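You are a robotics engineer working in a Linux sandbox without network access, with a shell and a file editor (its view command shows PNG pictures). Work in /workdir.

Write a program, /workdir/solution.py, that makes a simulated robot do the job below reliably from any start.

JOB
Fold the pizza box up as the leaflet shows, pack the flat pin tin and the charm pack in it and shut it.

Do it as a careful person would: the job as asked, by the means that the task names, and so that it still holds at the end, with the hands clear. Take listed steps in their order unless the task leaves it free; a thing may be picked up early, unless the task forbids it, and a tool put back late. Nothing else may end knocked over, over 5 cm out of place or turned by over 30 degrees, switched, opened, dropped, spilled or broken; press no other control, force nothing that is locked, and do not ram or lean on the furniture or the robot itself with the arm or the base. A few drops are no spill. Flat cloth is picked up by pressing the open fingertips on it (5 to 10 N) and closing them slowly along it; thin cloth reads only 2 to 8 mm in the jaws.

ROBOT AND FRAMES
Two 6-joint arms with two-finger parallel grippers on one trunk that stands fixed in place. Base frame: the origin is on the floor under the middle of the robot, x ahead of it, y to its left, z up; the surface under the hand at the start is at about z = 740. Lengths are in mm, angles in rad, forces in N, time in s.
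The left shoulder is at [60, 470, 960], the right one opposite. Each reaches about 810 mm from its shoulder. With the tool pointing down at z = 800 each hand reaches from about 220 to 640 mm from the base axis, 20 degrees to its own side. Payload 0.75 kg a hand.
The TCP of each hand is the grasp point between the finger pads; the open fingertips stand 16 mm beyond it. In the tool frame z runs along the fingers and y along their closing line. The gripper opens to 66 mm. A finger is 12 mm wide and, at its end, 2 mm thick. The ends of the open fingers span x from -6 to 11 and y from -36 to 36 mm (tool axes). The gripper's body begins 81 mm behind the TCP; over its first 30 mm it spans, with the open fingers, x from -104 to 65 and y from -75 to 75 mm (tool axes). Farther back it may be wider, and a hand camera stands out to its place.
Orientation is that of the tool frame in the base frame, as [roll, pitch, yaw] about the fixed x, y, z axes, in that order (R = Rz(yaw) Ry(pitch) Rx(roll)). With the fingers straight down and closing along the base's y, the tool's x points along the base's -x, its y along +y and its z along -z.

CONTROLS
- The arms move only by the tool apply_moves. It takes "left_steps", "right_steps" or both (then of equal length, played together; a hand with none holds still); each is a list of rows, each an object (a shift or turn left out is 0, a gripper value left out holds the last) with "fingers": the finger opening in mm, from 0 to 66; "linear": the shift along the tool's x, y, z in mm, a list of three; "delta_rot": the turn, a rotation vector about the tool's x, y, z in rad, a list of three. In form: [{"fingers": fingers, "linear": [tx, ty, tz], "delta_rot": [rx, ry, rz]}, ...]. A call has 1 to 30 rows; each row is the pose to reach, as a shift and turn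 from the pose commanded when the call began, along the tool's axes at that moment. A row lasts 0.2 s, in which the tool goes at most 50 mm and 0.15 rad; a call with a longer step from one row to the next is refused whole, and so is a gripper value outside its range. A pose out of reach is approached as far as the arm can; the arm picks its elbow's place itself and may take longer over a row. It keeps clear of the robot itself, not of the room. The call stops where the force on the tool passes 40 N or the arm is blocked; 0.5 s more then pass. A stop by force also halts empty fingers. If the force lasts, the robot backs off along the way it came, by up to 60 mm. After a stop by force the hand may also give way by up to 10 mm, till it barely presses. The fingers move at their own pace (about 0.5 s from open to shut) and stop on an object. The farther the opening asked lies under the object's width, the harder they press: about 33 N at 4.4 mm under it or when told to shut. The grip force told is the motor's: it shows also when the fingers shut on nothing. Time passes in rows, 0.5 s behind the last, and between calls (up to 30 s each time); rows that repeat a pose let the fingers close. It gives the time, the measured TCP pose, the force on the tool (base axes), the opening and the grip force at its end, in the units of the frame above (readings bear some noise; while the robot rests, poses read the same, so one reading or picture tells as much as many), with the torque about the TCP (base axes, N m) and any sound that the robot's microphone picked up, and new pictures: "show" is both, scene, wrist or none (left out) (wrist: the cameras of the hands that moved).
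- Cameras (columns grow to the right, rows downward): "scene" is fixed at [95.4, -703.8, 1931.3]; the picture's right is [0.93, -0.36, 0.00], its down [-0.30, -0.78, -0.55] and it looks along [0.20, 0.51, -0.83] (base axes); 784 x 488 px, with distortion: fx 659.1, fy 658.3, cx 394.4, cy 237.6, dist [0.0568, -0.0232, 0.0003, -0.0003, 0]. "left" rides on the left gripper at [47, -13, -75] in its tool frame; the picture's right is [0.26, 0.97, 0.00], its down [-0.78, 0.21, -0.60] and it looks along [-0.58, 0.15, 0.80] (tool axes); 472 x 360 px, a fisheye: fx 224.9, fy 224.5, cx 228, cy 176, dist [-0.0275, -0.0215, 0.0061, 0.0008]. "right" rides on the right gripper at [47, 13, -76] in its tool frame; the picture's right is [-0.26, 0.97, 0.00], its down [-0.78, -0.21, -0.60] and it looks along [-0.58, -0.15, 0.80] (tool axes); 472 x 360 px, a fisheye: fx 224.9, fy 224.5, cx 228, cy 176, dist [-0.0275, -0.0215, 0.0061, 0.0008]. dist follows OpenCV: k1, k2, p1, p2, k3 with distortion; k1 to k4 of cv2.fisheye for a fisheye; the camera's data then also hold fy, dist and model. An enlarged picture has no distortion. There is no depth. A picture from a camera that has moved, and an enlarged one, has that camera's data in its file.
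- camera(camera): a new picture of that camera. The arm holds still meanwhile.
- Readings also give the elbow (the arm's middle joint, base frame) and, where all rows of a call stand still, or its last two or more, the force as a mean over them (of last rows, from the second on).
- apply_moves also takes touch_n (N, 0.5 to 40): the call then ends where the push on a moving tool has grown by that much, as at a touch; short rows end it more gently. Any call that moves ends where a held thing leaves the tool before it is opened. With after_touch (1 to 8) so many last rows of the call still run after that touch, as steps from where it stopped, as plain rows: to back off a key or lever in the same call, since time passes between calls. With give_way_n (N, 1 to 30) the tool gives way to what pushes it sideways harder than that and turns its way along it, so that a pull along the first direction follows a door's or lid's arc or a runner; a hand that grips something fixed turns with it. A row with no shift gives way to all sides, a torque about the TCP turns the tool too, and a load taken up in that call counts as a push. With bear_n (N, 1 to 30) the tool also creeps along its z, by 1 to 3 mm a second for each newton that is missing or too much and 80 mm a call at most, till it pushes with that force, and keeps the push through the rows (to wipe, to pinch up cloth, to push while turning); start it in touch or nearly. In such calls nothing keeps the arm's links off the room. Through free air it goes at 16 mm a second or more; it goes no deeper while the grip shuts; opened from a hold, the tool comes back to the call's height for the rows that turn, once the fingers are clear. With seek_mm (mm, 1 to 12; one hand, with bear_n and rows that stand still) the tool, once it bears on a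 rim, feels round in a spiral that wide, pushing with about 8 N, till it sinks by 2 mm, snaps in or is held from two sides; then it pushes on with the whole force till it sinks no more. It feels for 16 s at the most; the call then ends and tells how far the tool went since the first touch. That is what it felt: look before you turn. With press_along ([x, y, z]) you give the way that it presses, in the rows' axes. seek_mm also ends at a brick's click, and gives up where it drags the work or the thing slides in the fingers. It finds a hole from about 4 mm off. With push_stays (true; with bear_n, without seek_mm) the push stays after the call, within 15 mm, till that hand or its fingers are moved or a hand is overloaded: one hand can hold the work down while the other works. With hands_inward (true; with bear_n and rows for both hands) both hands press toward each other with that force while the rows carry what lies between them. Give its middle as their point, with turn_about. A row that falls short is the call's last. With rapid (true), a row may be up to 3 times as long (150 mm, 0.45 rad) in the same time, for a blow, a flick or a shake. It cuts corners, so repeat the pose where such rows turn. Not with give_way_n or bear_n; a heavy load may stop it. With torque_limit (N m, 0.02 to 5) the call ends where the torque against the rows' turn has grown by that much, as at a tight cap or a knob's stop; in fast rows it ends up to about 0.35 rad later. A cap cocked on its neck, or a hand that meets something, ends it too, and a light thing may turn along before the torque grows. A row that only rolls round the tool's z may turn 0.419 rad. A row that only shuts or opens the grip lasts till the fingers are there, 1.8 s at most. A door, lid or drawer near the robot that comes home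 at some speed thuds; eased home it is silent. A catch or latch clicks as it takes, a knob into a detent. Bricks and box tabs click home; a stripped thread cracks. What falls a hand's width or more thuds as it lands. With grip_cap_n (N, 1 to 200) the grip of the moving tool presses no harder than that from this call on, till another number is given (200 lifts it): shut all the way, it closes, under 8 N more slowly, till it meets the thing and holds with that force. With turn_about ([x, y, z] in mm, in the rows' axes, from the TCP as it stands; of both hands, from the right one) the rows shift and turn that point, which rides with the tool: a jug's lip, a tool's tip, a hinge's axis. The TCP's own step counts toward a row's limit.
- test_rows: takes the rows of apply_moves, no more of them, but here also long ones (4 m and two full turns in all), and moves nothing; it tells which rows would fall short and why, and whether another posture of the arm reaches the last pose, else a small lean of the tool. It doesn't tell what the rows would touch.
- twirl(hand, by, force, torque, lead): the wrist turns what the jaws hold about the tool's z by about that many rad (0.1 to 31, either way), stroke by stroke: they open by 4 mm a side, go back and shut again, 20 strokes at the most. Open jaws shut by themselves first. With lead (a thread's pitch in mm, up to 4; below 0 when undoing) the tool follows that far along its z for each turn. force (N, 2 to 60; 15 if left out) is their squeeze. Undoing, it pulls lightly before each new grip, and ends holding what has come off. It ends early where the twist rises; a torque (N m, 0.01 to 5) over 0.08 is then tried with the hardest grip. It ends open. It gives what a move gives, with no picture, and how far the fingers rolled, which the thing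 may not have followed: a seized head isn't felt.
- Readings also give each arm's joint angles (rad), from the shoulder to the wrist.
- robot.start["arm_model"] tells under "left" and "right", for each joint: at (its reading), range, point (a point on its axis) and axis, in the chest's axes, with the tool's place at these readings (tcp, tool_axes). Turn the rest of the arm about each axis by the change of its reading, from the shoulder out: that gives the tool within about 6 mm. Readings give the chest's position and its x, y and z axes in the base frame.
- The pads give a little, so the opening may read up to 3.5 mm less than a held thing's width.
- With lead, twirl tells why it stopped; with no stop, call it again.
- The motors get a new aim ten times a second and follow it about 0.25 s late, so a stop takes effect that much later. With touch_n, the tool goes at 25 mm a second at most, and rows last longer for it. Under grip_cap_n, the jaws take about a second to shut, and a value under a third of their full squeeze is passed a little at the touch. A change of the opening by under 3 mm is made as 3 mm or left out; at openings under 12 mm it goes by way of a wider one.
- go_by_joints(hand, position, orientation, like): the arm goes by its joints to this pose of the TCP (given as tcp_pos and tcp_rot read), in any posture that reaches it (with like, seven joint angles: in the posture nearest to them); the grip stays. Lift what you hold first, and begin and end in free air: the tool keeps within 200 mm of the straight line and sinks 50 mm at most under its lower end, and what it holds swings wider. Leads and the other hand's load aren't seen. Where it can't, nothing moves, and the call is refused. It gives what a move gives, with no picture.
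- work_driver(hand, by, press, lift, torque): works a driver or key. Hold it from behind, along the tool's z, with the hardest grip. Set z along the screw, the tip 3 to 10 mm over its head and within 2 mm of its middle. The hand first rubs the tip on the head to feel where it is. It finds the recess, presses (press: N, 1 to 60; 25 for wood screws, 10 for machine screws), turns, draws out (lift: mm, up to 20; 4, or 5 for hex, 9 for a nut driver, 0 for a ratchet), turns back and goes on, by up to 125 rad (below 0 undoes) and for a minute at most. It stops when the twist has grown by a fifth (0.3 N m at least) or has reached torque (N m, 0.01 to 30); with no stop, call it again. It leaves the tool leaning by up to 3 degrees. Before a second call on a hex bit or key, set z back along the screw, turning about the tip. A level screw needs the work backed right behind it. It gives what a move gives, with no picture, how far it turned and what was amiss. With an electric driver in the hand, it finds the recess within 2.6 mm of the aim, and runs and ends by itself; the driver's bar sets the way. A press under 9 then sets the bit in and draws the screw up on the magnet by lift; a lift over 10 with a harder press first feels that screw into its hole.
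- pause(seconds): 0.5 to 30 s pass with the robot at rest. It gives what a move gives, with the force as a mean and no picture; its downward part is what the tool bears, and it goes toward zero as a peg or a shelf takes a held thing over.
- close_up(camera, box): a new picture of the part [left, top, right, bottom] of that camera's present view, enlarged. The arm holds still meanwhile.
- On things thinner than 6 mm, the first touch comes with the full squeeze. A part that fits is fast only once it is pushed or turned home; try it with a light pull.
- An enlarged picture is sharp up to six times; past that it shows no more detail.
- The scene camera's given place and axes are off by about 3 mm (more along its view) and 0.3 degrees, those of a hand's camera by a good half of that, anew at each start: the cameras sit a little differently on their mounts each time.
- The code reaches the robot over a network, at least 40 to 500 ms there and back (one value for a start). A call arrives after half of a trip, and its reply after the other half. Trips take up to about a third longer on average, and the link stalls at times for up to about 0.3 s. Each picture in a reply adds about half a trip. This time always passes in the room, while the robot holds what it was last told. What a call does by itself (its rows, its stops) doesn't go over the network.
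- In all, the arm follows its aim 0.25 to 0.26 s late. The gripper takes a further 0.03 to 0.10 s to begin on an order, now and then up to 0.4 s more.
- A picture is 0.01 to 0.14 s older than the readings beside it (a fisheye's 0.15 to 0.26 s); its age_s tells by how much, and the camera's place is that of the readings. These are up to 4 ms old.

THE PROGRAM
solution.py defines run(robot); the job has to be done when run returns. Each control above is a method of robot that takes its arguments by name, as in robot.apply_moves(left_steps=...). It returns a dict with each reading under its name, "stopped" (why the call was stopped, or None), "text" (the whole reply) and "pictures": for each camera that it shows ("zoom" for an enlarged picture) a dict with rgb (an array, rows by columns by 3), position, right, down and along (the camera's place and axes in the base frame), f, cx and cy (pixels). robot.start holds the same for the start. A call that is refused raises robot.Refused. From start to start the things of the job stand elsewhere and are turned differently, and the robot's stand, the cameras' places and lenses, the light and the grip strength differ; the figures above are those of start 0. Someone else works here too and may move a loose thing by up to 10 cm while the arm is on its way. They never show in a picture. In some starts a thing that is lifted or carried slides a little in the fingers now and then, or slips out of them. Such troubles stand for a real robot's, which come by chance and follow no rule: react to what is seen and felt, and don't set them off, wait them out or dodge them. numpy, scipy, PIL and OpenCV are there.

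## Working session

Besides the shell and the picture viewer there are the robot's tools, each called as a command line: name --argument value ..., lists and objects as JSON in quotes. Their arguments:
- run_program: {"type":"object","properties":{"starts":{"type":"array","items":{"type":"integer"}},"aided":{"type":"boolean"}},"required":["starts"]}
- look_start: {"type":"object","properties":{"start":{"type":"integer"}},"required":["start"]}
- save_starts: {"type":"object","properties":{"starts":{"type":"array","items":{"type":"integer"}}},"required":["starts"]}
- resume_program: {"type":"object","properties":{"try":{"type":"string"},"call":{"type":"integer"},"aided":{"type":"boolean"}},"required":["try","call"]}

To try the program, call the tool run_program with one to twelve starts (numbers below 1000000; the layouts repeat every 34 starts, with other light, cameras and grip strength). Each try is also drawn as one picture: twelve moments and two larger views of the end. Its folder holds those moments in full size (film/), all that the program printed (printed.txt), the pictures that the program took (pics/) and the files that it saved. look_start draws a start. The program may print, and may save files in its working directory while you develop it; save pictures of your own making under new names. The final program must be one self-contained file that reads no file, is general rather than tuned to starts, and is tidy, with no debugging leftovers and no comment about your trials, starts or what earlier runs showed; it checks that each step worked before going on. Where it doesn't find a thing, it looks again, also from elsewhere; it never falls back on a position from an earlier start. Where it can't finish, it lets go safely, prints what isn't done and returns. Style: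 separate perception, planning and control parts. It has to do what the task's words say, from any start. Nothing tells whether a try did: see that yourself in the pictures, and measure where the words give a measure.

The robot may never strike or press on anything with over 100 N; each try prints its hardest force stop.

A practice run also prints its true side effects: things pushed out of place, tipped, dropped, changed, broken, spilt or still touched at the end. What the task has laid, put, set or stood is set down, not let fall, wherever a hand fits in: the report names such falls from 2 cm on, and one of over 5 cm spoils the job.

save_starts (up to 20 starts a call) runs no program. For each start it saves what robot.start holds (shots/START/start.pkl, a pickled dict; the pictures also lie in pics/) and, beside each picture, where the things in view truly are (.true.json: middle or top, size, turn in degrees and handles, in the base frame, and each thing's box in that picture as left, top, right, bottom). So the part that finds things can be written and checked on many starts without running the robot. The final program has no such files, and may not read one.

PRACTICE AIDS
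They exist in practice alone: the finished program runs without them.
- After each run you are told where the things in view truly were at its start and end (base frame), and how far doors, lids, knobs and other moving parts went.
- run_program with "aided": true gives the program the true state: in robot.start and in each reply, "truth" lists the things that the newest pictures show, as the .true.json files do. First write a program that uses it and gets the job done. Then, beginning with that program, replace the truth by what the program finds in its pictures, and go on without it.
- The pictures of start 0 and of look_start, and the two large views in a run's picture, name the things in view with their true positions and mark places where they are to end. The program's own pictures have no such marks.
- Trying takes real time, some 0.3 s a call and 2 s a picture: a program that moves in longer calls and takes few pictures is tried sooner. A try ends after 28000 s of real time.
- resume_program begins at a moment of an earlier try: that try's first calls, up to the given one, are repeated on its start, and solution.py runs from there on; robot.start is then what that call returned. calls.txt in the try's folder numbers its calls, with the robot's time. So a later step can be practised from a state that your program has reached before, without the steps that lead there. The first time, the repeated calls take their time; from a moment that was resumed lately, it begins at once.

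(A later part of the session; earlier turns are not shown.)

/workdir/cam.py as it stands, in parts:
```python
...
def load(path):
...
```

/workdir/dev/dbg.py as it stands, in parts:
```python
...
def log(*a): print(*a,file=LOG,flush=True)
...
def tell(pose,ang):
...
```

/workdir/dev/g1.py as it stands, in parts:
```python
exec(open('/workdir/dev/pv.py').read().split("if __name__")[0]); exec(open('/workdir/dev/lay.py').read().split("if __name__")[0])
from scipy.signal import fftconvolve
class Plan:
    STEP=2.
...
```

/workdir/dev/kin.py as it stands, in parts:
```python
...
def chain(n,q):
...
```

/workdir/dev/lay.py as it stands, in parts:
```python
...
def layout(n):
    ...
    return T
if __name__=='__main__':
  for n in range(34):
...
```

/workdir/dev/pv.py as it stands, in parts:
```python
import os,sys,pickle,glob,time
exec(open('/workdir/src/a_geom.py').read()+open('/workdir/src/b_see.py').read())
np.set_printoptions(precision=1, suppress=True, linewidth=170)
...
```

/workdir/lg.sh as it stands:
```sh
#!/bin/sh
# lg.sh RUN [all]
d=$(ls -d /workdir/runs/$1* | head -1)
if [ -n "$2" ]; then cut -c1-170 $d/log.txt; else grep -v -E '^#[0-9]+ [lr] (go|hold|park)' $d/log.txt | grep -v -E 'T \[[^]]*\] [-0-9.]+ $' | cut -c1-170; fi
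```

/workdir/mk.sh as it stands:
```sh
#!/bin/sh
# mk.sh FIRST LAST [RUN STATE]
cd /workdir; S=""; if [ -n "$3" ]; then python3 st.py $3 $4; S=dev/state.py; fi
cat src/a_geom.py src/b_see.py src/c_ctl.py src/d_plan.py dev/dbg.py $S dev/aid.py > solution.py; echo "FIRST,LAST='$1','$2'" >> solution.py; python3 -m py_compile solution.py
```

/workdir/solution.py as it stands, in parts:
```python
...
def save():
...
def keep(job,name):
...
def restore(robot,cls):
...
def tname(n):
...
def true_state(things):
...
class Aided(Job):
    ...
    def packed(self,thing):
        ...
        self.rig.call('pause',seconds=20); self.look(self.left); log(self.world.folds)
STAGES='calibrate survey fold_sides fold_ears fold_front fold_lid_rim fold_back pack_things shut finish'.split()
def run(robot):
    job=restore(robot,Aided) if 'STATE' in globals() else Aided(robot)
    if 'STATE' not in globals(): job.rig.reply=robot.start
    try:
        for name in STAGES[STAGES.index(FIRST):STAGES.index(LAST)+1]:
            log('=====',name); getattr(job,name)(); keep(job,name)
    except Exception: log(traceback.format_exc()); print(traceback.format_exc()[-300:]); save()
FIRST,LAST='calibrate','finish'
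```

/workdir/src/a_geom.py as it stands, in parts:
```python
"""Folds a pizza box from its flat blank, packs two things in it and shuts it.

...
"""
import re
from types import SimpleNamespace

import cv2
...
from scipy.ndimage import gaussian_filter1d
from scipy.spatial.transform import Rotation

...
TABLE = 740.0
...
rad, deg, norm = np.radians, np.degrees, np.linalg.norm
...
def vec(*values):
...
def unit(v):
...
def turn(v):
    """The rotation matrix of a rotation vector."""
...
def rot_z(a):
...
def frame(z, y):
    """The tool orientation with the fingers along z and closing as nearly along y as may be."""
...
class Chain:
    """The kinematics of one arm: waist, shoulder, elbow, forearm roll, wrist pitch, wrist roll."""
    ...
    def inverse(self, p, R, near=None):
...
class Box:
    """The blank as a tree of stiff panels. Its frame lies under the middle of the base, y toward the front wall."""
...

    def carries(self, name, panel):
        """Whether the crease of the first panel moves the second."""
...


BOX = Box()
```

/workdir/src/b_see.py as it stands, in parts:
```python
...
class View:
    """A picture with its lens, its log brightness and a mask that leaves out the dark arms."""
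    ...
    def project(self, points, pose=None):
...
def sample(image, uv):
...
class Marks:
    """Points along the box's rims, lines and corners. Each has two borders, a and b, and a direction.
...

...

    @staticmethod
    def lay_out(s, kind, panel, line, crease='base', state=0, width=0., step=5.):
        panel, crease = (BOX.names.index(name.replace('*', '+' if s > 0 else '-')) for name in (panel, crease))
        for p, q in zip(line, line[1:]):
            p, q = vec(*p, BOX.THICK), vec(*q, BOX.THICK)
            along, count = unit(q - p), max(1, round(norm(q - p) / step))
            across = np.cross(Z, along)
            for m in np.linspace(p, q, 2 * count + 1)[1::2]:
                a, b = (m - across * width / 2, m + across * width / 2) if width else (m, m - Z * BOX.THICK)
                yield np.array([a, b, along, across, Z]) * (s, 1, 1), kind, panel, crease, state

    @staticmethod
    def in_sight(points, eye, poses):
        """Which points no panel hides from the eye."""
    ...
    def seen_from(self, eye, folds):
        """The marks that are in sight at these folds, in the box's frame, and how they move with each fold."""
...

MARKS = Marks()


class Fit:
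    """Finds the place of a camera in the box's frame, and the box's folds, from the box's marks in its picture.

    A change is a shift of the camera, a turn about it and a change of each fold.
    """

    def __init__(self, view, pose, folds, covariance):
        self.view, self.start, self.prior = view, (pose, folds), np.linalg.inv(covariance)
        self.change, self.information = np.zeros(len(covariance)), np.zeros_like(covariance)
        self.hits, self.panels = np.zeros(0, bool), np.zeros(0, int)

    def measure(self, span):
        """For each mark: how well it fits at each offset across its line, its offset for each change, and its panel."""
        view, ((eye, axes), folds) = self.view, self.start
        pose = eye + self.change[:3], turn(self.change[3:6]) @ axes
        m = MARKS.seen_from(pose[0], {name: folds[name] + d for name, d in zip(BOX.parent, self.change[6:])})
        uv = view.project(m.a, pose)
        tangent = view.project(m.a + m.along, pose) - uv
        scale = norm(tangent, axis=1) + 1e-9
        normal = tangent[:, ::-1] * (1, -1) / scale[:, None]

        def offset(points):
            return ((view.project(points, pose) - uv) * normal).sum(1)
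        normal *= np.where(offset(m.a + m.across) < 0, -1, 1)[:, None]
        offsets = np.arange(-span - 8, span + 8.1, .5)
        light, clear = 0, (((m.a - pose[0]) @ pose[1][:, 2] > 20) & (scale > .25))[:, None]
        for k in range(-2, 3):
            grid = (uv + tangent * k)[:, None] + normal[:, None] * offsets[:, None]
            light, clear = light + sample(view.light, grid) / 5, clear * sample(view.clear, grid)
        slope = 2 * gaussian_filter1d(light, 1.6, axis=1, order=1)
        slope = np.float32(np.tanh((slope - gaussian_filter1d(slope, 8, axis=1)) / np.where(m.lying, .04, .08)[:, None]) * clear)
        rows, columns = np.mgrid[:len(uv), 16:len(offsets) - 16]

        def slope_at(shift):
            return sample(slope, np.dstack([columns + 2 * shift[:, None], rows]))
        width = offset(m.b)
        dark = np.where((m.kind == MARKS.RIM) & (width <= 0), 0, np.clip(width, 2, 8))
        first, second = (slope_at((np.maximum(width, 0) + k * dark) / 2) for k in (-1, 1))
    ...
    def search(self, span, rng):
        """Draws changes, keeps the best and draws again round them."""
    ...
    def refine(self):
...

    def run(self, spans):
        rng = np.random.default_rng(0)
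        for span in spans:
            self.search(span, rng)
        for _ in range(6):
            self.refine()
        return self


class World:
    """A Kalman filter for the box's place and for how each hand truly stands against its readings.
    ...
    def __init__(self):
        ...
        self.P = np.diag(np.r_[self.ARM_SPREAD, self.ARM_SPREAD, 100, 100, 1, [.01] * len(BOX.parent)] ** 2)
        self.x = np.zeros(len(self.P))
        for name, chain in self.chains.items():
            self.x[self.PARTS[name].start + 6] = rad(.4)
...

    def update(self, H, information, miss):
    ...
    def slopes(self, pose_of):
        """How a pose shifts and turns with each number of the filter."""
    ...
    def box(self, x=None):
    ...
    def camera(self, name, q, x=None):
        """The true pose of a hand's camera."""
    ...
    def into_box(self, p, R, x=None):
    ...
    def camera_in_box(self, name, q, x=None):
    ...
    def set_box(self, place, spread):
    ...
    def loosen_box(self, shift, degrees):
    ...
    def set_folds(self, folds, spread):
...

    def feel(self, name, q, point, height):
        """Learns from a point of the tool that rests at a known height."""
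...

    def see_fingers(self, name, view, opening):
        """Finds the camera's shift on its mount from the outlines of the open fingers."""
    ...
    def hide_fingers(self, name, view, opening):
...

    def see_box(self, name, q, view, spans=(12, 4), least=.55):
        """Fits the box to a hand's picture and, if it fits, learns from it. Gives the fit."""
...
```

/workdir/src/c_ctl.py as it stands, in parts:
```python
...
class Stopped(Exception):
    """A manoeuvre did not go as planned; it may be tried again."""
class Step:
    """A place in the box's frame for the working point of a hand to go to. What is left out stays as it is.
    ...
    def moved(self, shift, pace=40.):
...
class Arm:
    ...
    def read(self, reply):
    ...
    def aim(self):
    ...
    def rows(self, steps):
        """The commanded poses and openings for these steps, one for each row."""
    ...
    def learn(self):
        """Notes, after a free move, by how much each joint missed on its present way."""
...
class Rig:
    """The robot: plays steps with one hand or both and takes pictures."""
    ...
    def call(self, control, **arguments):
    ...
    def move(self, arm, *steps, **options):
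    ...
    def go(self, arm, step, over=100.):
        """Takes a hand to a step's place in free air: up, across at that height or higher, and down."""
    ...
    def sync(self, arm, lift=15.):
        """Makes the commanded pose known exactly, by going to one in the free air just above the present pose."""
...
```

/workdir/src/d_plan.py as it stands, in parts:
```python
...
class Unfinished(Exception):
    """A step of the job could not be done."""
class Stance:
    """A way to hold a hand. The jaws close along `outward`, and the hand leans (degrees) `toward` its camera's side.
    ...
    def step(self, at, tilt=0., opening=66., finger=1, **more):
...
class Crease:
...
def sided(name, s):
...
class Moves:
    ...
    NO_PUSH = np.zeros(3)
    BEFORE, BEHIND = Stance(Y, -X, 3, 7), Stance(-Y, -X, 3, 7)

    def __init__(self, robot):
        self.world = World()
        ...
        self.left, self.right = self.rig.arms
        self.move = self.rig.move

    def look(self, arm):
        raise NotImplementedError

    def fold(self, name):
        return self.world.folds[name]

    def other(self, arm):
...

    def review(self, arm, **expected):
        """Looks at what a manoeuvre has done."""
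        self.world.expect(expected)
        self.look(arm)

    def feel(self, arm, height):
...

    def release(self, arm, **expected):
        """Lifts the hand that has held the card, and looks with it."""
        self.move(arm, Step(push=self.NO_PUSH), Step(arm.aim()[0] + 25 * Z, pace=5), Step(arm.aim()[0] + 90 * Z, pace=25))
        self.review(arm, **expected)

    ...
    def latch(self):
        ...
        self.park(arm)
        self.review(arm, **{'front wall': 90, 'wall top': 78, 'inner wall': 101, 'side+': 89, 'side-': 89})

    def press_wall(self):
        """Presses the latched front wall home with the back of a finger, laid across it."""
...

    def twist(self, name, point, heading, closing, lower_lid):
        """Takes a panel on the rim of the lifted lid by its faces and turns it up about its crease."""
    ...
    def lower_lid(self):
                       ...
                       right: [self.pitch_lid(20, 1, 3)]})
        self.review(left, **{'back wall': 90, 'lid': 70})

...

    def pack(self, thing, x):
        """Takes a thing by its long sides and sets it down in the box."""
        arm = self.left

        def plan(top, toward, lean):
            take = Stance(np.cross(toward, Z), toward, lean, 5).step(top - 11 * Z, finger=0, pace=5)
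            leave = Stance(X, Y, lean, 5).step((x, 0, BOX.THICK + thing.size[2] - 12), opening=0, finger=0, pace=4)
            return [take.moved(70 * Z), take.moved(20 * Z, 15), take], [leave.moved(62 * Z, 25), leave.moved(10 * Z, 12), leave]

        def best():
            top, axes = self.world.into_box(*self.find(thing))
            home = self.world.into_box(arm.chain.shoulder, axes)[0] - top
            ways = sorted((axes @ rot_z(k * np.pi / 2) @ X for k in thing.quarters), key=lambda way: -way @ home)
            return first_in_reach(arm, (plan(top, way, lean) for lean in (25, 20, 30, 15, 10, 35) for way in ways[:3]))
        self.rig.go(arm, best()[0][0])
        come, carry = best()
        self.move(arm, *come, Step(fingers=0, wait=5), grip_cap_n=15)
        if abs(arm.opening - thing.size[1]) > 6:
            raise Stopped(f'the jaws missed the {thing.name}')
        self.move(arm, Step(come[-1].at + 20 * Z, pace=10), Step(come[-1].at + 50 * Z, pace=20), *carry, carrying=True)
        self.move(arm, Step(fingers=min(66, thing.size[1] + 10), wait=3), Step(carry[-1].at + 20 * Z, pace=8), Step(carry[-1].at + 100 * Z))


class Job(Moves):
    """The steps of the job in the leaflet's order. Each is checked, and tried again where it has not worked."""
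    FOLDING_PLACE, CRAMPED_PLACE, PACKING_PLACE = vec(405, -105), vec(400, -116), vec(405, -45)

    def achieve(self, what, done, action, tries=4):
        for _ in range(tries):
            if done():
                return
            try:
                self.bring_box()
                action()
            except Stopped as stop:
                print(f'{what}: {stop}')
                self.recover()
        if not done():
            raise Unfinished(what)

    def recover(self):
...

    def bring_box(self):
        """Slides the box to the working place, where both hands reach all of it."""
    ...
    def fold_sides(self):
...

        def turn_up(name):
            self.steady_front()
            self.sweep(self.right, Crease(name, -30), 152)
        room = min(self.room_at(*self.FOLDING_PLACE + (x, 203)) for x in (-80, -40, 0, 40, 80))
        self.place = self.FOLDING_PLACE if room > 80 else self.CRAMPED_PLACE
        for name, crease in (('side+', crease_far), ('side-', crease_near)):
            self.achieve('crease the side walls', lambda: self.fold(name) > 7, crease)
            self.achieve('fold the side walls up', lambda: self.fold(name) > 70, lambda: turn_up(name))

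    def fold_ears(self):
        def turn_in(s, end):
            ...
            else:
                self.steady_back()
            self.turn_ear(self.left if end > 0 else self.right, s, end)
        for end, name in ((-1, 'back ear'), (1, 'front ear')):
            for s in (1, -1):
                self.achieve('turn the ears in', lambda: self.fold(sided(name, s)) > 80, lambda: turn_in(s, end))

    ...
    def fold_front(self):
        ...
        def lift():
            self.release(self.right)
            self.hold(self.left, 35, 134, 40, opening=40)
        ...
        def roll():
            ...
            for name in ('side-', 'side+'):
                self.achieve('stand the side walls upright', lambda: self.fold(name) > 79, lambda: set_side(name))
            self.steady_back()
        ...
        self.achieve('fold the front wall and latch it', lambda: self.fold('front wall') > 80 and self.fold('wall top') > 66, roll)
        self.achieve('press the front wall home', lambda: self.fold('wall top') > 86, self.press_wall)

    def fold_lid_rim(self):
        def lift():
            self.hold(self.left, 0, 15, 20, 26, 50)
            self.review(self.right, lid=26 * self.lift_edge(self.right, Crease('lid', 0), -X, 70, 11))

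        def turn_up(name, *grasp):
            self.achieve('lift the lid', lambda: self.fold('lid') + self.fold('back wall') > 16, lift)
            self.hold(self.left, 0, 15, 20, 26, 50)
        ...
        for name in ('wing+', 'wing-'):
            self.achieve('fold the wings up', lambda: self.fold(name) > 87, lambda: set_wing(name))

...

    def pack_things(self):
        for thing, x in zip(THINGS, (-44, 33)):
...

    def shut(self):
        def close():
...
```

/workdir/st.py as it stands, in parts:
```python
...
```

View /workdir/m0.png

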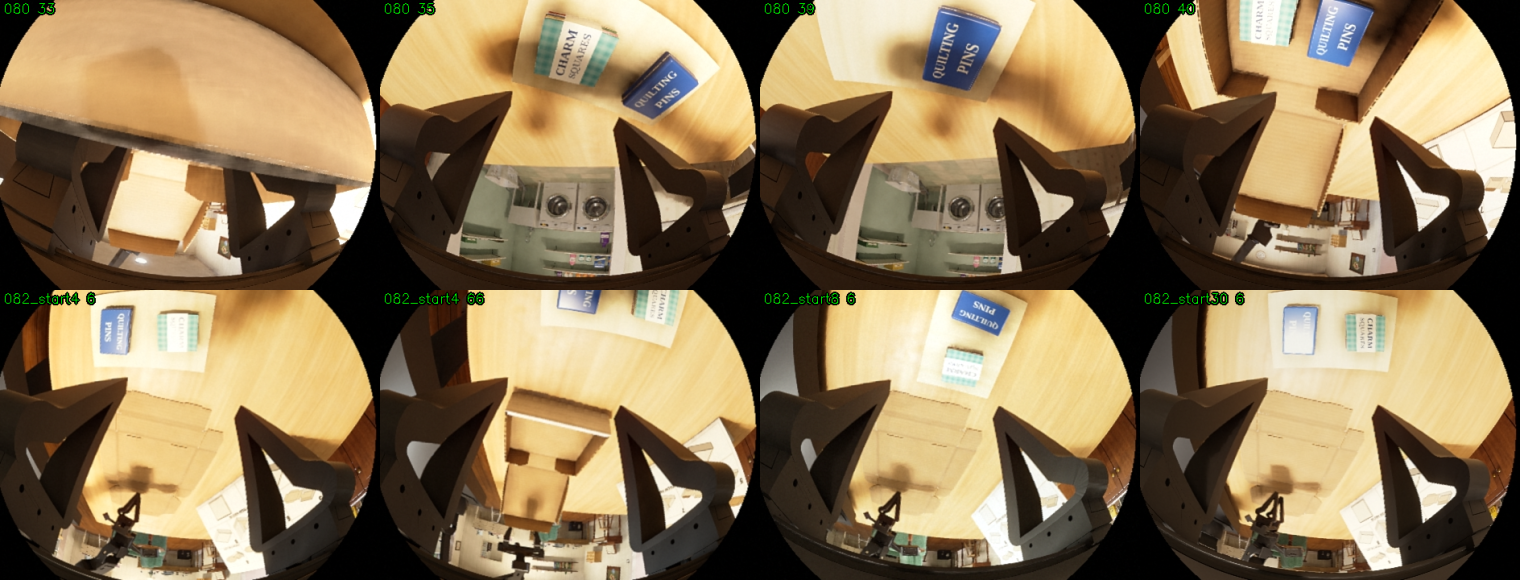

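```bash
cd /workdir && mkdir -p old/v9 && cp src/*.py dev/aid.py dev/dbg.py old/v9/ && grep -h -B1 -A1 click runs/08[0-4]*/log.txt | cut -c1-150 | head -40; python3 - <<'EOF'
import re
def sub(f,a,b,n=1):
    s=open(f).read(); assert s.count(a)>=1,(f,a); open(f,'w').write(s.replace(a,b) if n==0 else s.replace(a,b,n))
A,B,D='src/a_geom.py','src/b_see.py','src/d_plan.py'
sub(A,'import re\n','import re\nfrom collections import namedtuple\n')
sub(A,'from scipy.spatial','from scipy.signal import fftconvolve\nfrom scipy.spatial')
sub(A,'BOX = Box()\n','''BOX = Box()

# quarters: the quarter turns from its length along which a hand may come to take it
Thing = namedtuple('Thing', 'name size colour quarters')
THINGS = Thing('flat pin tin', (75, 48, 16), 'blue', (0, 2)), Thing('charm pack', (57, 57, 16), 'teal', (0, 1, 2, 3))
''')
sub(B,'''MARKS = Marks()

''','''MARKS = Marks()


class Overhead:
    """A picture redrawn as seen from straight above, true for what lies at one height. Shapes are sought all over it."""

    def __init__(self, view, pose, height, low, high, step):
        self.origin, self.step = vec(*low, height), step
        x, y = np.mgrid[low[0]:high[0]:step, low[1]:high[1]:step]
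        uv = view.project(np.dstack([x, y, np.full(x.shape, height)]), pose)
        self.colours = np.moveaxis(np.log(sample(view.rgb, uv) + np.float32(10)), 2, 0)
        self.light, self.clear = sample(view.light, uv), cv2.erode(sample(view.clear, uv), np.ones((5, 5)))

    def best(self, score_at, degrees):
        """The highest score over all places and turns, with its place and turn."""
        found = []
        for yaw in rad(degrees):
            score = score_at(rot_z(yaw))
            k = np.unravel_index(score.argmax(), score.shape)
            found.append((score[k], self.origin + vec(*k, 0) * self.step, yaw))
        return max(found, key=lambda f: f[0])

    def find_lines(self, points, along):
        """Where these points best lie on edges that run in their directions."""
        slope = np.dstack(np.gradient(cv2.GaussianBlur(self.light, (0, 0), .8))) @ (1, 1j)
        edges = np.tanh(np.abs(slope) / .015) * np.exp(2j * np.angle(slope)) * self.clear
        radius = int(norm(points, axis=1).max() / self.step) + 6

        def score_at(R):
            shape, k = np.zeros((2 * radius + 1, 2 * radius + 1, 2)), np.rint(radius - points @ R.T / self.step).astype(int)
            angle = 2 * np.angle(along @ R.T @ (1, 1j, 0))
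            shape[k[:, 0], k[:, 1]] = np.c_[-np.cos(angle), np.sin(angle)]
            return fftconvolve(edges, cv2.GaussianBlur(shape, (0, 0), 1.5) @ (1, 1j), 'same').real / len(points)
        return self.best(score_at, np.arange(-45, 46, 3))

    def find_thing(self, thing):
        """The things are cool in colour, and the table, the board and the card are warm."""
        red, green, blue = self.colours
        foreign = (green - red > .05) & (green > blue) if thing.colour == 'blue' else blue - green > .08
        own = np.float32(np.clip((blue - red + .15) / .25, 0, 1) - 2 * foreign)
        span = np.arange(-(56 // self.step), 56 // self.step + 1) * self.step
        grid = np.dstack(np.meshgrid(span, span, indexing='ij'))

        def score_at(R):
            beyond = (np.abs(grid @ R[:2, :2]) - vec(*thing.size[:2]) / 2).max(2)
            inside, ring = np.clip(-beyond / 2, 0, 1), np.clip(beyond / 2, 0, 1) * np.clip(1 - beyond / 9, 0, 1)
            return cv2.filter2D(own, -1, inside / inside.sum()) - cv2.filter2D(np.maximum(own, 0), -1, .7 * ring / ring.sum())
        return self.best(score_at, np.arange(0, 360 / len(thing.quarters), 3))


def find_box(view, pose, folds, near):
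    """The x, y and turn of the box, wherever it lies on the table; None if it is not seen."""
    eye = pose[0] - near
    marks = MARKS.seen_from(eye, folds)
    points, ahead = (eye + (p - eye) * eye[2] / (eye[2] - p[:, 2:]) for p in (marks.a, marks.a + marks.along))
    score, place, yaw = Overhead(view, pose, TABLE, (150, -600), (750, 500), 2.).find_lines(points, ahead - points)
    return vec(place[0], place[1], yaw) if score > .2 else None


def find_things(view, pose):
    """The middle of the top and the axes of each thing that a picture shows."""
    overhead = Overhead(view, pose, TABLE + 22, (200, -250), (700, 520), 1.25)
    found = {thing: overhead.find_thing(thing) for thing in THINGS}
    return {thing: (top, rot_z(yaw)) for thing, (score, top, yaw) in found.items() if score > .5}

''')
sub(B,'''    def run(self, spans):
        rng = np.random.default_rng(0)
        for span in spans:
            self.search(span, rng)
        for _ in range(6):
            self.refine()
        return self
''','''    def run(self, rng):
        J = self.measure(3)[2]
        if len(J) > 40:
            span = int(np.clip(4 * np.sqrt((np.linalg.solve(self.prior, J.T) * J.T).sum(0).mean()), 12, 40))
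            while span > 3:
                self.search(span, rng)
                span //= 3
            for _ in range(6):
                self.refine()
        return self

    def hits_beyond(self, crease):
        """The hits among the marks that a crease moves."""
        return self.hits[np.array([BOX.carries(crease, panel) for panel in BOX.names])[self.panels]]

    def share(self):
        """The share of the marks that lie on edges; none if too few are in sight to tell."""
        return self.hits.mean() if len(self.hits) > 60 else 0.

    def merit(self):
        return (self.hits - .45).sum()
''')
sub(B,'''        self.x = np.zeros(len(self.P))
''','''        self.x, self.fast, self.rng = np.zeros(len(self.P)), set(), np.random.default_rng(0)
''')
sub(B,'''    def feel(self, name''','''    def loosen_folds(self, degrees):
        part = self.PARTS['folds']
        self.P[part, part] += np.diag([degrees * (1 if fold > 15 else .2) * (name not in self.fast)
                                       for name, fold in self.folds().items()]) ** 2

    def feel(self, name''')
s=open(B).read(); s=s[:s.index('    def see_box')]+'''    def see_box(self, name, q, view):
        """Fits the box to a hand's picture and, if it fits, learns from it. Gives the fit."""
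        H = np.r_[self.slopes(lambda x: self.camera_in_box(name, q, x)), np.eye(len(self.x))[self.PARTS['folds']]]
        noise = np.diag(np.r_[self.PICTURE_SPREAD, [.2] * len(BOX.parent)] ** 2)
        fit = Fit(view, self.camera_in_box(name, q), self.folds(), H @ self.P @ H.T + noise).run(self.rng)
        if fit.share() > Fit.GOOD:
            own = fit.information + np.eye(len(H)) * 1e-6
            self.update(H, np.linalg.inv(np.linalg.inv(own) + noise), np.linalg.solve(own, (own + fit.prior) @ fit.change))
        return fit

    def follow_box(self, name, q, view, doubted=()):
        """Like see_box; but where marks are missing it tries whether the box has slid, or a doubted crease stands otherwise."""
        before = self.x, self.P

        def attempt(slid, folds):
            self.x, self.P = (a.copy() for a in before)
            self.loosen_box(12 * slid, 4 * slid)
            self.set_folds(folds, 7)
            fit = self.see_box(name, q, view)
            return SimpleNamespace(slid=slid, folds=folds, fit=fit, after=(self.x, self.P),
                                   merit=fit.merit() - .04 * len(fit.hits) * slid - 5 * len(folds) ** .5)
        best = attempt(False, {})
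        for _ in range(2):
            if 0 < best.fit.share() < .68:
                best = max(best, attempt(True, {}), key=lambda a: a.merit)
        for crease in doubted:
            hits = best.fit.hits_beyond(crease)
            if len(hits) > 10 and hits.mean() < Fit.GOOD:
                others = [attempt(best.slid, {**best.folds, **folds}) for folds in BOX.rests(crease)]
                best = max([best] + [a for a in others if (a.fit.hits_beyond(crease) - Fit.GOOD).sum() > 2], key=lambda a: a.merit)
        self.x, self.P = best.after if best.fit.share() > Fit.GOOD else before
        return best.fit
'''
open(B,'w').write(s)
sub(B,'''    A change is a shift of the camera, a turn about it and a change of each fold.
    """
''','''    A change is a shift of the camera, a turn about it and a change of each fold.
    """
    GOOD, CHANCE = .52, .38
''')
sub(A,'''    def carries(self''','''    @staticmethod
    def rests(crease):
        """The ways in which a crease, with those that are folded together with it, may come to rest."""
        if crease in ('front wall', 'wall top', 'inner wall'):
            names = 'front wall', 'wall top', 'inner wall'
            folds = (0, 0, 0), (20, 5, 5), (45, 8, 10), (45, 25, 40), (52, 33, 70), (70, 50, 75), (90, 80, 100)
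        elif crease in ('back wall', 'lid'):
            names, folds = ('back wall', 'lid'), ((0, 0), (0, 20), (0, 40), (25, 20), (45, 30), (50, 50), (70, 60), (88, 75), (89, 91))
        else:
            names, folds = (crease,), [(a,) for a in range(0, 101, 20)]
        return [dict(zip(names, f)) for f in folds]

    def carries(self''')

sub(D,'''        self.move = self.rig.move

    def look(self, arm):
        raise NotImplementedError

    def fold(self, name):
        return self.world.folds[name]
''','''        self.move, self.things = self.rig.move, {}

    def picture(self, arm):
        view = self.rig.picture(arm.name)
        self.world.hide_fingers(arm.name, view, arm.opening)
        return view

    def look(self, arm, doubted=()):
        """Follows the box with a hand's camera. Tells whether it was seen well, and stops if it has gone."""
        self.world.loosen_box(1, .4)
        self.world.loosen_folds(.7)
        fit = self.world.follow_box(arm.name, arm.q, self.picture(arm), doubted)
        if 0 < fit.share() < Fit.CHANCE and not self.other(arm).push.any():
            raise Stopped('the box is not where it was')
        return fit.share() > Fit.GOOD

    def seek_box(self, arm=None):
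        """Seeks the box all over the table, with the scene camera or with that of a hand."""
        view = self.picture(arm) if arm else self.rig.picture('scene')
        pose = self.world.camera(arm.name, arm.q) if arm else (view.position, view.axes)
        place = find_box(view, pose, self.world.folds(), self.world.box()[0])
        if place is not None:
            self.world.set_box(place, (15, 3) if arm else (7, 1.5))
        return place is not None

    def look_out(self, arm, x, y):
        """Takes a hand high over a place of the base frame."""
        self.rig.go(arm, Stance(X, arm.toward, 0).step(self.world.into_box(vec(x, y, TABLE + 200), np.eye(3))[0], finger=0))

    def find(self, thing, from_here=True):
        """Looks for a thing from where the left hand is, and then from one lookout after the other."""
        for place in [None] * from_here + self.LOOKOUTS:
            if place:
                self.look_out(self.left, *place)
            seen = find_things(self.picture(self.left), self.world.camera('left', self.left.q))
            self.things.update(seen)
            if thing in seen:
                return
        raise Unfinished(f'find the {thing.name}')

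    def fold(self, name):
        return self.world.folds()[name]
''')
sub(D,'''Stance(-Y, -X, 3, 7)
''','''Stance(-Y, -X, 3, 7)
    LOOKOUTS = [(430, 330), (480, 220), (330, 240), (520, 420), (330, 450), (420, 30), (500, 100), (300, 60)]
''')
sub(D,'''    def review(self, arm, **expected):
        """Looks at what a manoeuvre has done."""
        self.world.expect(expected)
        self.look(arm)
''','''    def review(self, arm, expected, spread=4.):
        """Looks at what a manoeuvre has done; the first of the expected folds is the one that it was made for."""
        self.world.loosen_box(3, 1.2)
        self.world.loosen_folds(1.3)
        self.world.set_folds(expected, spread)
        self.look(arm, list(expected)[:1])
''')
sub(D,'def release(self, arm, **expected):','def release(self, arm, expected):')
sub(D,'self.review(arm, **expected)','self.review(arm, expected, 1.5)')
s=open(D).read(); s=re.sub(r"(self\.(?:review|release)\([\w.]+, )\*\*\{",r"\1{",s); open(D,'w').write(s)
sub(D,'self.release(self.right)','self.release(self.right, {})')
sub(D,"'side+': 89, 'side-': 89})","'side+': 89, 'side-': 89}, 1.5)")
sub(D,"self.review(self.right, lid=26 * self.lift_edge(self.right, Crease('lid', 0), -X, 70, 11))","self.review(self.right, {'lid': 21 * self.lift_edge(self.right, Crease('lid', 0), -X, 70, 11)}, 2.5)")
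sub(D,"self.review(arm, {'back wall': 25, 'lid': 21})","self.release(self.left, {'back wall': 24, 'lid': 18})")
sub(D,"{'back wall': 90, 'lid': 70})","{'back wall': 90, 'lid': 69}, 1.5)")
EOF
grep -n "review\|release" src/d_plan.py | cut -c1-140
```

```text
#164 l latch [-10.  98.  17.] err [-1.6 -1.6 -2.4] F [  8. -18.  -4.] o 8.4
  !#165  | heard: click, click
#165 l latch [-10. 109.  77.] err [0.3 0.1 1.6] F [ 1. -2. -6.] o 30.0
--
  #178 T [ 401.9 -101.4] -1.3 
  !#179  | heard: click, click
#179 l press_wall [-0. 78. 53.] err [ 0.6 -1.8 -2.1] F [-8.  6. 23.] o 0.0
--
  #187 T [ 397.7 -116.2] -2.6 
  !#188  | heard: click, click
#188 l press_wall [-0. 78. 52.] err [ 0.7 -2.2 -0.9] F [-3.  1. 24.] o 0.0
128:    def review(self, arm, expected, spread=4.):
157:    def release(self, arm, expected):
160:        self.review(arm, expected, 1.5)
243:        self.review(arm, {crease.name: max(rest_after(target), min(target - 5, 85))})
268:        self.review(arm, {ear: 88, side: 77})
311:        self.review(arm, {'front wall': 90, 'wall top': 78, 'inner wall': 101, 'side+': 89, 'side-': 89}, 1.5)
319:        self.review(arm, {'front wall': 90, 'wall top': 90, 'inner wall': 90})
340:        self.review(arm, {name: rest, 'lid': 6 if lower_lid else self.fold('lid') - 2})
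360:        self.release(self.left, {'back wall': 24, 'lid': 18})
400:        self.review(left, {'back wall': 90, 'lid': 69}, 1.5)
421:        self.review(left, {'back wall': 89, 'lid': 91, 'flap': 87})
485:            self.release(self.right, {'side+': 10})
490:            self.release(self.left, {'side-': 11})
529:            self.release(self.right, {})
532:            self.release(self.left, {'front wall': 11})
547:            self.review(self.right, {'lid': 21 * self.lift_edge(self.right, Crease('lid', 0), -X, 70, 11)}, 2.5)
```

```bash
cd /workdir && ./lg.sh 084 | tail -25; ./lg.sh 082_start4 | grep -A12 -m1 ' latch'
```

```text
===== fold_front
#139 r release [ -0. -67.  94.] err [-0.8  0.4 -0.2] F [ 0.  2. -8.] o 20.1
  #141 T [ 400.1 -117.8] -1.9 side-=73.7 side+=75.5 front ear-=85.0 front ear+=89.6 back ear-=84.3 back ear+=85.8
#150 r tip_base [-99. -55.  26.] err [ 1.3 -0.5 -1.5] F [4. 1. 3.] o 2.2
#151 r tip_base [-99. -54.  34.] err [0.3 1.  2.5] F [2. 6. 2.] o 2.0
#152 r tip_base [-99. -54. 104.] err [ 3.9 -1.7  2. ] F [-0.  1. -9.] o 35.9
#153 l release [ 34. 135.  93.] err [-0.1 -0.4  2.8] F [-1. -0. -8.] o 40.0
  #155 T [ 397.2 -118.2] -3.0 side-=83.3 front wall=7.9
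#164 l sweep [92. 60. 39.] err [-2.8 -5.8  3.6] F [ 21. -17.  -8.] o 66.0
#165 l sweep [111.  60. 103.] err [ 1.2 -2.7  2.9] F [ 1. -1. -7.] o 66.0
  #167 T [ 397.4 -116.5] -2.6 side+=85.0
#172 l roll_over [-10.  92.  93.] err [ 1.7  2.8 -0.8] F [-8. 13.  3.] o 9.4
#173 l roll_over [-10.  78.  50.] err [ 1.8  0.8 -2.9] F [-0. -0. 16.] o 26.4
#174 l roll_over [-10.  73.  19.] err [ 2.  -3.1  5.6] F [-0.  2. 11.] o 27.9
  !#175 stopped in row 4 (left hand): the held thing left the tool; the comman | stopped in row 4 (left hand): the held thing left the tool; the commanded pose is now the
#178 l latch [-10.  98.  17.] err [-3.  -3.3 -0.2] F [  8. -19.  -4.] o 8.3
#180 l latch [-10. 108.  77.] err [-2.1 -3.5  1.6] F [-0.  0. -8.] o 29.6
  #184 T [ 397.7 -116.2] -2.6 side-=89.0 side+=89.1 front ear-=89.6 front wall=89.6 wall top=77.1 inner wall=101.9
  !#188  | heard: click, click
#188 l press_wall [-0. 78. 52.] err [ 0.7 -2.2 -0.9] F [-3.  1. 24.] o 0.0
#189 l press_wall [ -0.  78. 122.] err [-0.9 -0.6 -2.5] F [-0.  0. -7.] o 0.0
  #191 T [ 398.1 -116.7] -2.7 wall top=90.1 inner wall=89.1
== state fold_front at call 191 clock 365.1
#170 l latch [-10.  98.  17.] err [ 0.6 -1.6  0.8] F [  8. -20.  -4.] o 8.2
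#171 l latch [-10. 109.  77.] err [ 1.5 -0.9  4.5] F [  6. -13.  -6.] o 29.8
  #175 T [ 401.8 -101.4] -1.3 side-=90.5 side+=90.7 front ear-=89.6 front wall=89.6 wall top=78.1 inner wall=100.9
  !#179  | heard: click, click
#179 l press_wall [-0. 78. 53.] err [ 0.6 -1.8 -2.1] F [-8.  6. 23.] o 0.0
#180 l press_wall [ -0.  78. 123.] err [-0.9 -2.   1.7] F [-1.  0. -7.] o 0.0
  #182 T [ 402.1 -101.4] -1.3 wall top=93.2 inner wall=86.0
== state fold_front at call 182 clock 333.3
===== fold_lid_rim
#187 r drag [  0. -62.   3.] err [ 0.7  0.3 -0. ] F [ 1. -1. 16.] o 65.7
#188 r drag [  3.  -6. 113.] err [-0.9  0.8 -0.7] F [-0.  0. -6.] o 65.7
  !#191  | left hand out of reach, approached as far as the arm can: row 5 (row 5: the arm would meet the other arm; short by 17.0 mm and 0.0 rad)
#192 l recover [  0.  67. 121.] err [ 0.2 -2.4 -0.3] F [ 0.  5. 14.] o 57.6
```

```bash
cd /workdir && cat > dev/ed.py <<'EOF'
import re
def sub(f,a,b,n=1):
    s=open(f).read(); assert s.count(a)>=1,(f,a); open(f,'w').write(s.replace(a,b) if n==0 else s.replace(a,b,n))
def cut(f,a,b,new):
    s=open(f).read(); i=s.index(a); j=s.index(b,i) if b else len(s); open(f,'w').write(s[:i]+new+s[j:])
A,B,C,D=('/workdir/src/'+n for n in('a_geom.py','b_see.py','c_ctl.py','d_plan.py'))
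EOF
python3 - <<'EOF'
exec(open('/workdir/dev/ed.py').read())
cut(D,'    def press_wall(self)','    def twist','''    def press_wall(self, x):
        """Presses the latched front wall home with the back of a finger, laid across it."""
        arm, step = self.left, self.BEFORE.step((x, 78, 52.5), 55, 0, pace=3)
        self.approach(arm, step.moved(60 * Z))
        self.move(arm, step.moved(8 * Z, 10), step, Step(push=-25 * Z, wait=2))
        self.move(arm, Step(push=self.NO_PUSH), step.moved(15 * Z, 8), step.moved(70 * Z))
        self.review(arm, {'front wall': 90, 'wall top': 90, 'inner wall': 90}, 1.)

''')
cut(D,'    def pack(self, thing, x)','    def bring_box','''    def pack(self, thing, x):
        """Takes a thing by its long sides and sets it down in the box."""
        arm, width = self.left, thing.size[1]

        def plan(top, toward, lean):
            take = Stance(np.cross(toward, Z), toward, lean, 5).step((*top[:2], 11), finger=0, pace=5)
            leave = Stance(X, Y, lean, 5).step((x, 0, BOX.THICK + 3), opening=0, finger=0, pace=4)
            return [take.moved(75 * Z), take.moved(22 * Z, 15), take], [leave.moved(63 * Z, 25), leave.moved(10 * Z, 12), leave]

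        def best():
            top, axes = self.world.into_box(*self.things[thing])
            home = self.world.into_box(arm.chain.shoulder, axes)[0] - top
            ways = sorted((axes @ rot_z(k * np.pi / 2) @ X for k in thing.quarters), key=lambda way: -way @ home)
            return first_in_reach(arm, (plan(top, way, lean) for lean in (25, 20, 30, 15, 10, 35, 0, 42) for way in ways[:3]))
        for tries in range(4):
            if not tries or norm(arm.aim()[0] - best()[0][0].at) > 15:
                self.rig.go(arm, best()[0][0])
                self.find(thing)
        come, carry = best()
        # It feels for what the thing lies on: the board, or the table.
        self.move(arm, *come, Step(come[-1].at - 9 * Z, push=-2 * Z, pace=3, wait=1))
        at = vec(*come[-1].at[:2], 12 if arm.pose()[0][2] > 4.5 else 4)
        if arm.pose()[0][2] > 14:
            raise Stopped(f'a finger came down on the {thing.name}')
        self.move(arm, Step(at, push=self.NO_PUSH, pace=5, wait=1), Step(fingers=0, wait=5), grip_cap_n=15)
        if abs(arm.opening - width) > 6:
            raise Stopped(f'the jaws missed the {thing.name}')
        self.move(arm, Step(at + 20 * Z, pace=10), Step(at + 55 * Z, pace=20), *carry, carrying=True)
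        at = carry[-1].at
        self.move(arm, Step(fingers=min(66, width + 8), wait=3), Step(at + 20 * Z, pace=8), Step(at + 70 * Z),
                  Step(vec(0, 45, 125), fingers=66))
        self.review(arm, {})
        self.find(thing)


class Job(Moves):
    """The steps of the job in the leaflet's order. Each is checked, and tried again where it has not worked."""
    FOLDING_PLACE, CRAMPED_PLACE, PACKING_PLACE = vec(405, -105), vec(400, -116), vec(405, -45)

    def __init__(self, robot):
        super().__init__(robot)
        self.place = self.FOLDING_PLACE

    def attempt(self, what, done, action, tries=4):
        """Repeats an action till something is done, and tells whether it is."""
        for _ in range(tries):
            if done():
                break
            try:
                self.bring_box()
                action()
            except Stopped as stop:
                print(f'Trying again to {what}: {stop}')
                self.recover()
        return done()

    def achieve(self, what, done, action):
        if not self.attempt(what, done, action):
            raise Unfinished(what)

    def let_go(self):
        for arm in (self.rig.last, self.other(self.rig.last)):
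            for _ in range(3):
                try:
                    self.move(arm, Step(push=self.NO_PUSH, fingers=min(66, arm.opening + 8), wait=2))
                    self.park(arm)
                    break
                except Stopped as stop:
                    print(f'Trying again to get the {arm.name} hand clear: {stop}')

    def recover(self):
        """Gets the hands clear and takes stock of the box."""
        self.let_go()
        self.world.loosen_box(5, 2)
        self.world.loosen_folds(3)
        for arm in (None, self.right, self.left, None):
            try:
                if self.look(self.left, BOX.parent) | self.look(self.right, BOX.parent):
                    return
            except Stopped as stop:
                print(f'Looking round: {stop}')
            self.seek_box(arm)
        raise Unfinished('find the box')

    def calibrate(self):
        """Finds the blank, and learns from its pictures how each hand truly stands."""
        self.world.set_box(vec(*self.place, 0), (100, 30))
        for arm in self.rig.arms:
            self.world.see_fingers(arm.name, View(self.rig.robot.start['pictures'][arm.name]), arm.opening)
            self.rig.sync(arm)
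        if not (self.seek_box() or self.seek_box(self.right)):
            self.look_out(self.right, 420, -420)
            if not (self.seek_box() or self.seek_box(self.right) or self.seek_box(self.left)):
                raise Unfinished('find the blank')
        for arm in self.rig.arms:
            self.park(self.other(arm))
            s, away, seen = arm.toward[1], unit((self.world.box()[0] - arm.chain.shoulder) * (1, 1, 0)), 0
            for x, y, z, lean, roll in ((-60, 90, 130, 15, 0), (-40, 140, 70, 30, .8), (-20, 70, 60, 25, -.8),
                                        (0, 120, 160, 10, .4), (-70, 40, 90, 20, -.4), (20, 60, 100, 20, 1.2)):
                step = Stance(np.cross(Z, away), -away, lean, 5).step((x, s * y, z), finger=0)
                self.move(arm, Step(step.at, step.R @ rot_z(s * roll), point=step.point))
                arm.learn()
                seen += self.world.follow_box(arm.name, arm.q, self.picture(arm)).share() > Fit.GOOD
                if seen == 3:
                    break
            else:
                raise Unfinished('find the blank')

    def survey(self):
        for thing in THINGS:
            if thing not in self.things:
                self.find(thing, from_here=False)

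''')
sub(D,'''        def turn_up(name):
            self.steady_front()
            self.sweep(self.right, Crease(name, -30), 152)
''','''        def turn_up(name, crease):
            self.achieve('crease the side walls', lambda: self.fold(name) > 5, crease)
            self.bring_box()
            self.steady_front()
            self.sweep(self.right, Crease(name, -30), 152)
            if self.fold(name) < 15:
                self.world.set_folds({name: 0}, 1)
''')
sub(D,'''            self.achieve('crease the side walls', lambda: self.fold(name) > 7, crease)
            self.achieve('fold the side walls up', lambda: self.fold(name) > 70, lambda: turn_up(name))''','''            self.achieve('fold the side walls up', lambda: self.fold(name) > 70, lambda: turn_up(name, crease))''')
sub(D,"self.fold(sided(name, s)) > 80","self.fold(sided(name, s)) > 77")
sub(D,"                self.achieve('stand the side walls upright', lambda: self.fold(name) > 79, lambda: set_side(name))","                self.attempt('stand the side walls upright', lambda: self.fold(name) > 79, lambda: set_side(name), 2)")
sub(D,"            self.steady_back()\n            self.roll_over","            self.steady_back()\n            self.rig.clicks = 0\n            self.roll_over")
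sub(D,"        self.achieve('press the front wall home', lambda: self.fold('wall top') > 86, self.press_wall)\n","""        places = iter((0, -45, 45, 0))
        self.attempt('press the tabs home', lambda: self.rig.clicks >= 2, lambda: self.press_wall(next(places)))
        self.world.fasten(dict.fromkeys(('front wall', 'wall top', 'inner wall', 'side-', 'side+', 'front ear-', 'front ear+'), 89.7))
""")
sub(B,"    def loosen_folds(",'''    def fasten(self, folds):
        self.set_folds(folds, .5)
        self.fast |= set(folds)

    def loosen_folds(''')
sub(B,"for crease in doubted:\n","for crease in (name for name in doubted if name not in self.fast):\n")
sub(D,"            self.achieve('fold the wings up', lambda: self.fold(name) > 87, lambda: set_wing(name))","""            self.attempt('fold the wings up', lambda: self.fold(name) > 88, lambda: set_wing(name), 3)
            self.achieve('fold the wings up', lambda: self.fold(name) > 80, lambda: set_wing(name))""")
sub(D,"self.fold('lid') + self.fold('back wall') > 16","self.fold('lid') + self.fold('back wall') > 13")
cut(D,'    def pack_things','    def shut','''    def packed(self, thing):
        return np.abs(self.world.into_box(*self.things[thing])[0][:2]).max() < 52

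    def pack_things(self):
        for thing, x in zip(THINGS, (-38, 33)):
            self.achieve(f'pack the {thing.name}', lambda: self.packed(thing), lambda: self.pack(thing, x))

''')
open(D,'a').write('''

def run(robot):
    job = Job(robot)
    steps = [('find the blank', job.calibrate), ('find the things', job.survey), ('fold the side walls up', job.fold_sides),
             ('turn the ears in', job.fold_ears), ('fold the front wall and latch it', job.fold_front),
             ('fold the wings and the flap up', job.fold_lid_rim), ('raise the back wall', job.fold_back),
             ('pack the things', job.pack_things), ('shut the lid', job.shut)]
    try:
        while steps:
            steps[0][1]()
            steps.pop(0)
        print('The box is folded, packed and shut.')
    except (Unfinished, Stopped) as failure:
        print(f'Gave up at: {failure}. Not done: {", ".join(what for what, _ in steps)}.')
    finally:
        job.let_go()
''')
EOF
cat > dev/aid.py <<'EOF'
def caller(): return next(f.function for f in inspect.stack(0)[2:] if f.function not in ('approach','review','look','picture','release'))
def tell_err(w,things,head):
    try: pose,ang=true_state(things)
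    except Exception: log(head); return None,None
    F=w.folds(); d={k:v for k,v in ang.items() if abs(v-SEEN.get(k,0))>2.5}; SEEN.update(d)
    log(head,f'T {pose[:2].round()} {deg(pose[2]):.1f} E {(w.x[40:43]-pose)*(1,1,57.3)}',' '.join(f'{k}={v:.0f}({F[k]-v:+.0f})' for k,v in ang.items() if k in d or (abs(F[k]-v)>4.5 and tname(k) in things)))
    return pose,ang
_picture=Moves.picture
def picture(self,arm):
    things={}
    if 'truth' in self.rig.robot.start: things.update({x['name'].replace('pizza box ',''):x for x in self.rig.call('camera',camera='scene')['truth']})
    v=_picture(self,arm); things.update({x['name'].replace('pizza box ',''):x for x in self.rig.reply.get('truth') or []}); w=self.world
    SHOTS.append(dict(n=NCALL[0],tag=caller(),hand=arm.name,pic=v.data,q=arm.q,x=w.x.copy(),P=w.P.copy(),fast=set(w.fast),opening=arm.opening,truth=things,qs={b.name:b.q for b in self.rig.arms})); return v
Moves.picture=picture
_follow=World.follow_box
def follow(self,name,q,view,doubted=()):
    t=time.process_time(); fit=_follow(self,name,q,view,doubted); s=SHOTS[-1]; s['doubted']=list(doubted)
    h=fit.hits_beyond(s['doubted'][0]) if len(doubted)==1 else None
    s['pose'],s['angles']=tell_err(self,s['truth'],f"  #{NCALL[0]} S{len(SHOTS)-1} {s['tag']} {name[0]} n{len(fit.hits)} q{fit.share():.2f}"+(f' h{h.sum()}/{len(h)}' if h is not None else '')+f' {time.process_time()-t:.1f}s')
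    if not s['truth'] and doubted: log('     ',self.x[40:43]*(1,1,57.3),' '.join(f'{k}={v:.0f}' for k,v in self.folds().items() if k in doubted))
    return fit
World.follow_box=follow
_find_things=find_things
def find_things(view,pose):
    r=_find_things(view,pose); T=SHOTS[-1]['truth']
    log(f'  #{NCALL[0]} S{len(SHOTS)-1} things',[(t.name,p.round().tolist())+(((p-T[t.name]['centre'])[:2].round(1).tolist(),round((deg(np.arctan2(R[1,0],R[0,0]))-T[t.name]['yaw']+45)%90-45)) if t.name in T else ()) for t,(p,R) in r.items()]); return r
_print=print
def print(*a,**k):
    if not k: log('PRINT',*a)
    _print(*a,**k)
def finish(self): self.let_go(); self.rig.call('pause',seconds=10); self.look(self.left); log({k:round(v) for k,v in self.world.folds().items()})
Job.finish=finish
STAGES='calibrate survey fold_sides fold_ears fold_front fold_lid_rim fold_back pack_things shut finish'.split()
def run(robot):
    job=restore(robot,Job) if 'STATE' in globals() else Job(robot)
    if 'STATE' not in globals(): job.rig.reply=robot.start
    try:
        for name in STAGES[STAGES.index(FIRST):STAGES.index(LAST)+1]:
            log('=====',name); getattr(job,name)(); keep(job,name)
    except Exception: log(traceback.format_exc()); print(traceback.format_exc()[-200:]); save()
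EOF
cat > dev/dry.py <<'EOF'
import sys,os,pickle,json,glob; os.chdir('/tmp'); exec(open('/workdir/solution.py').read()); exec(open('/workdir/dev/lay.py').read().split("if __name__")[0])
class Fake:
    Refused=KeyError; start=pickle.load(open('/workdir/shots/22/start.pkl','rb'))
WORST={}
def fplay(self,plans,**kw):
    tag=next((f.function for f in inspect.stack(0)[1:] if f.function not in ('move','play','go','approach')),'')
    for a,steps in plans.items():
        for s in steps:
            q0=a.goal; rows=a.rows([s]); a.command=rows[-1][:2]; WORST['rows']=WORST.get('rows',0)+len(rows)
            c=a.chain.inverse(*a.command,a.goal)
            if a.goal[2]<.6 or (c<Chain.LOW+.03).any() or (c>Chain.HIGH-.015).any(): _print('  LIMIT',tag,a.name,a.aim()[0],a.goal.round(2).tolist())
            WORST[tag,a.name]=min(WORST.get((tag,a.name),9),a.goal[2])
        a.q=a.goal; a.opening=max(a.fingers,GRIP[0]); self.clicks+=1
Rig.play=fplay; GRIP=[2.2]
Rig.insist=Rig.sync=lambda *a: None
class Dry(Job):
    def look(self,*a): return True
    def feel(self,*a): pass
    def find(self,thing,from_here=True): pass
    def pack(self,thing,x):
        GRIP[0]=thing.size[1]; super().pack(thing,x); GRIP[0]=2.2; self.things[thing]=self.world.box()
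    def recover(self): raise Unfinished('recover')
def things(n):
    T=layout(n); return {t:(vec(*T[t.name]['centre']),rot_z(rad(T[t.name]['yaw']))) for t in THINGS}
if __name__=='__main__':
    job=Dry(Fake()); job.world.set_box(vec(440,-40,0),(1,1)); job.things=things(4); job.park(job.left); job.park(job.right)
    for p in job.LOOKOUTS: job.look_out(job.left,*p)
    job.look_out(job.right,420,-420)
    for name in STAGES[1:-1]: getattr(job,name)()
    _print({k:round(float(v),2) for k,v in WORST.items() if v<.8 or k=='rows'})
    for n in range(34 if len(sys.argv)>1 else 0):
        try: job.things=things(n); job.pack_things()
        except (KeyError,Unfinished) as e: _print(n,repr(e))
EOF
./mk.sh calibrate survey && python3 dev/dry.py all
```

```text
  LIMIT look_out left [-21.5  71.9 199.2] [-0.9, 1.05, 0.2, -0.0, 1.9, 0.67]
  LIMIT look_out left [ 54.7 144.6 197.7] [-0.71, 1.05, 0.2, 0.0, 1.89, 0.86]
{'rows': 2250.0, ('look_out', 'left'): 0.2, ('sweep', 'right'): 0.73, ('sweep', 'left'): 0.75}
  LIMIT pack left [-86. 410.   2.] [-0.48, 0.27, 2.68, 2.62, 0.26, -2.91]
  LIMIT pack left [-86. 410.   4.] [-0.48, 0.26, 2.68, 2.6, 0.25, -2.89]
  LIMIT pack left [-86. 410.   4.] [-0.48, 0.26, 2.68, 2.6, 0.25, -2.89]
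```

```bash
cd /workdir && python3 - <<'EOF'
exec(open('/workdir/dev/ed.py').read())
sub(D,"(420, 30), (500, 100), (300, 60)]","(400, 120), (300, 60)]")
sub(D,"""            return [take.moved(75 * Z), take.moved(22 * Z, 15), take], [leave.moved(63 * Z, 25), leave.moved(10 * Z, 12), leave]
""","""            return ([take.moved(75 * Z), take.moved(22 * Z, 15), take, take.moved(-9 * Z, 3)],
                    [leave.moved(63 * Z, 25), leave.moved(10 * Z, 12), leave])
""")
sub(D,"Step(come[-1].at - 9 * Z, push=-2 * Z, pace=3, wait=1))","Step(push=-2 * Z, wait=1))")
EOF
./mk.sh calibrate survey && python3 dev/dry.py all
```

```text
{'rows': 2244.0, ('sweep', 'right'): 0.73, ('sweep', 'left'): 0.75}
```

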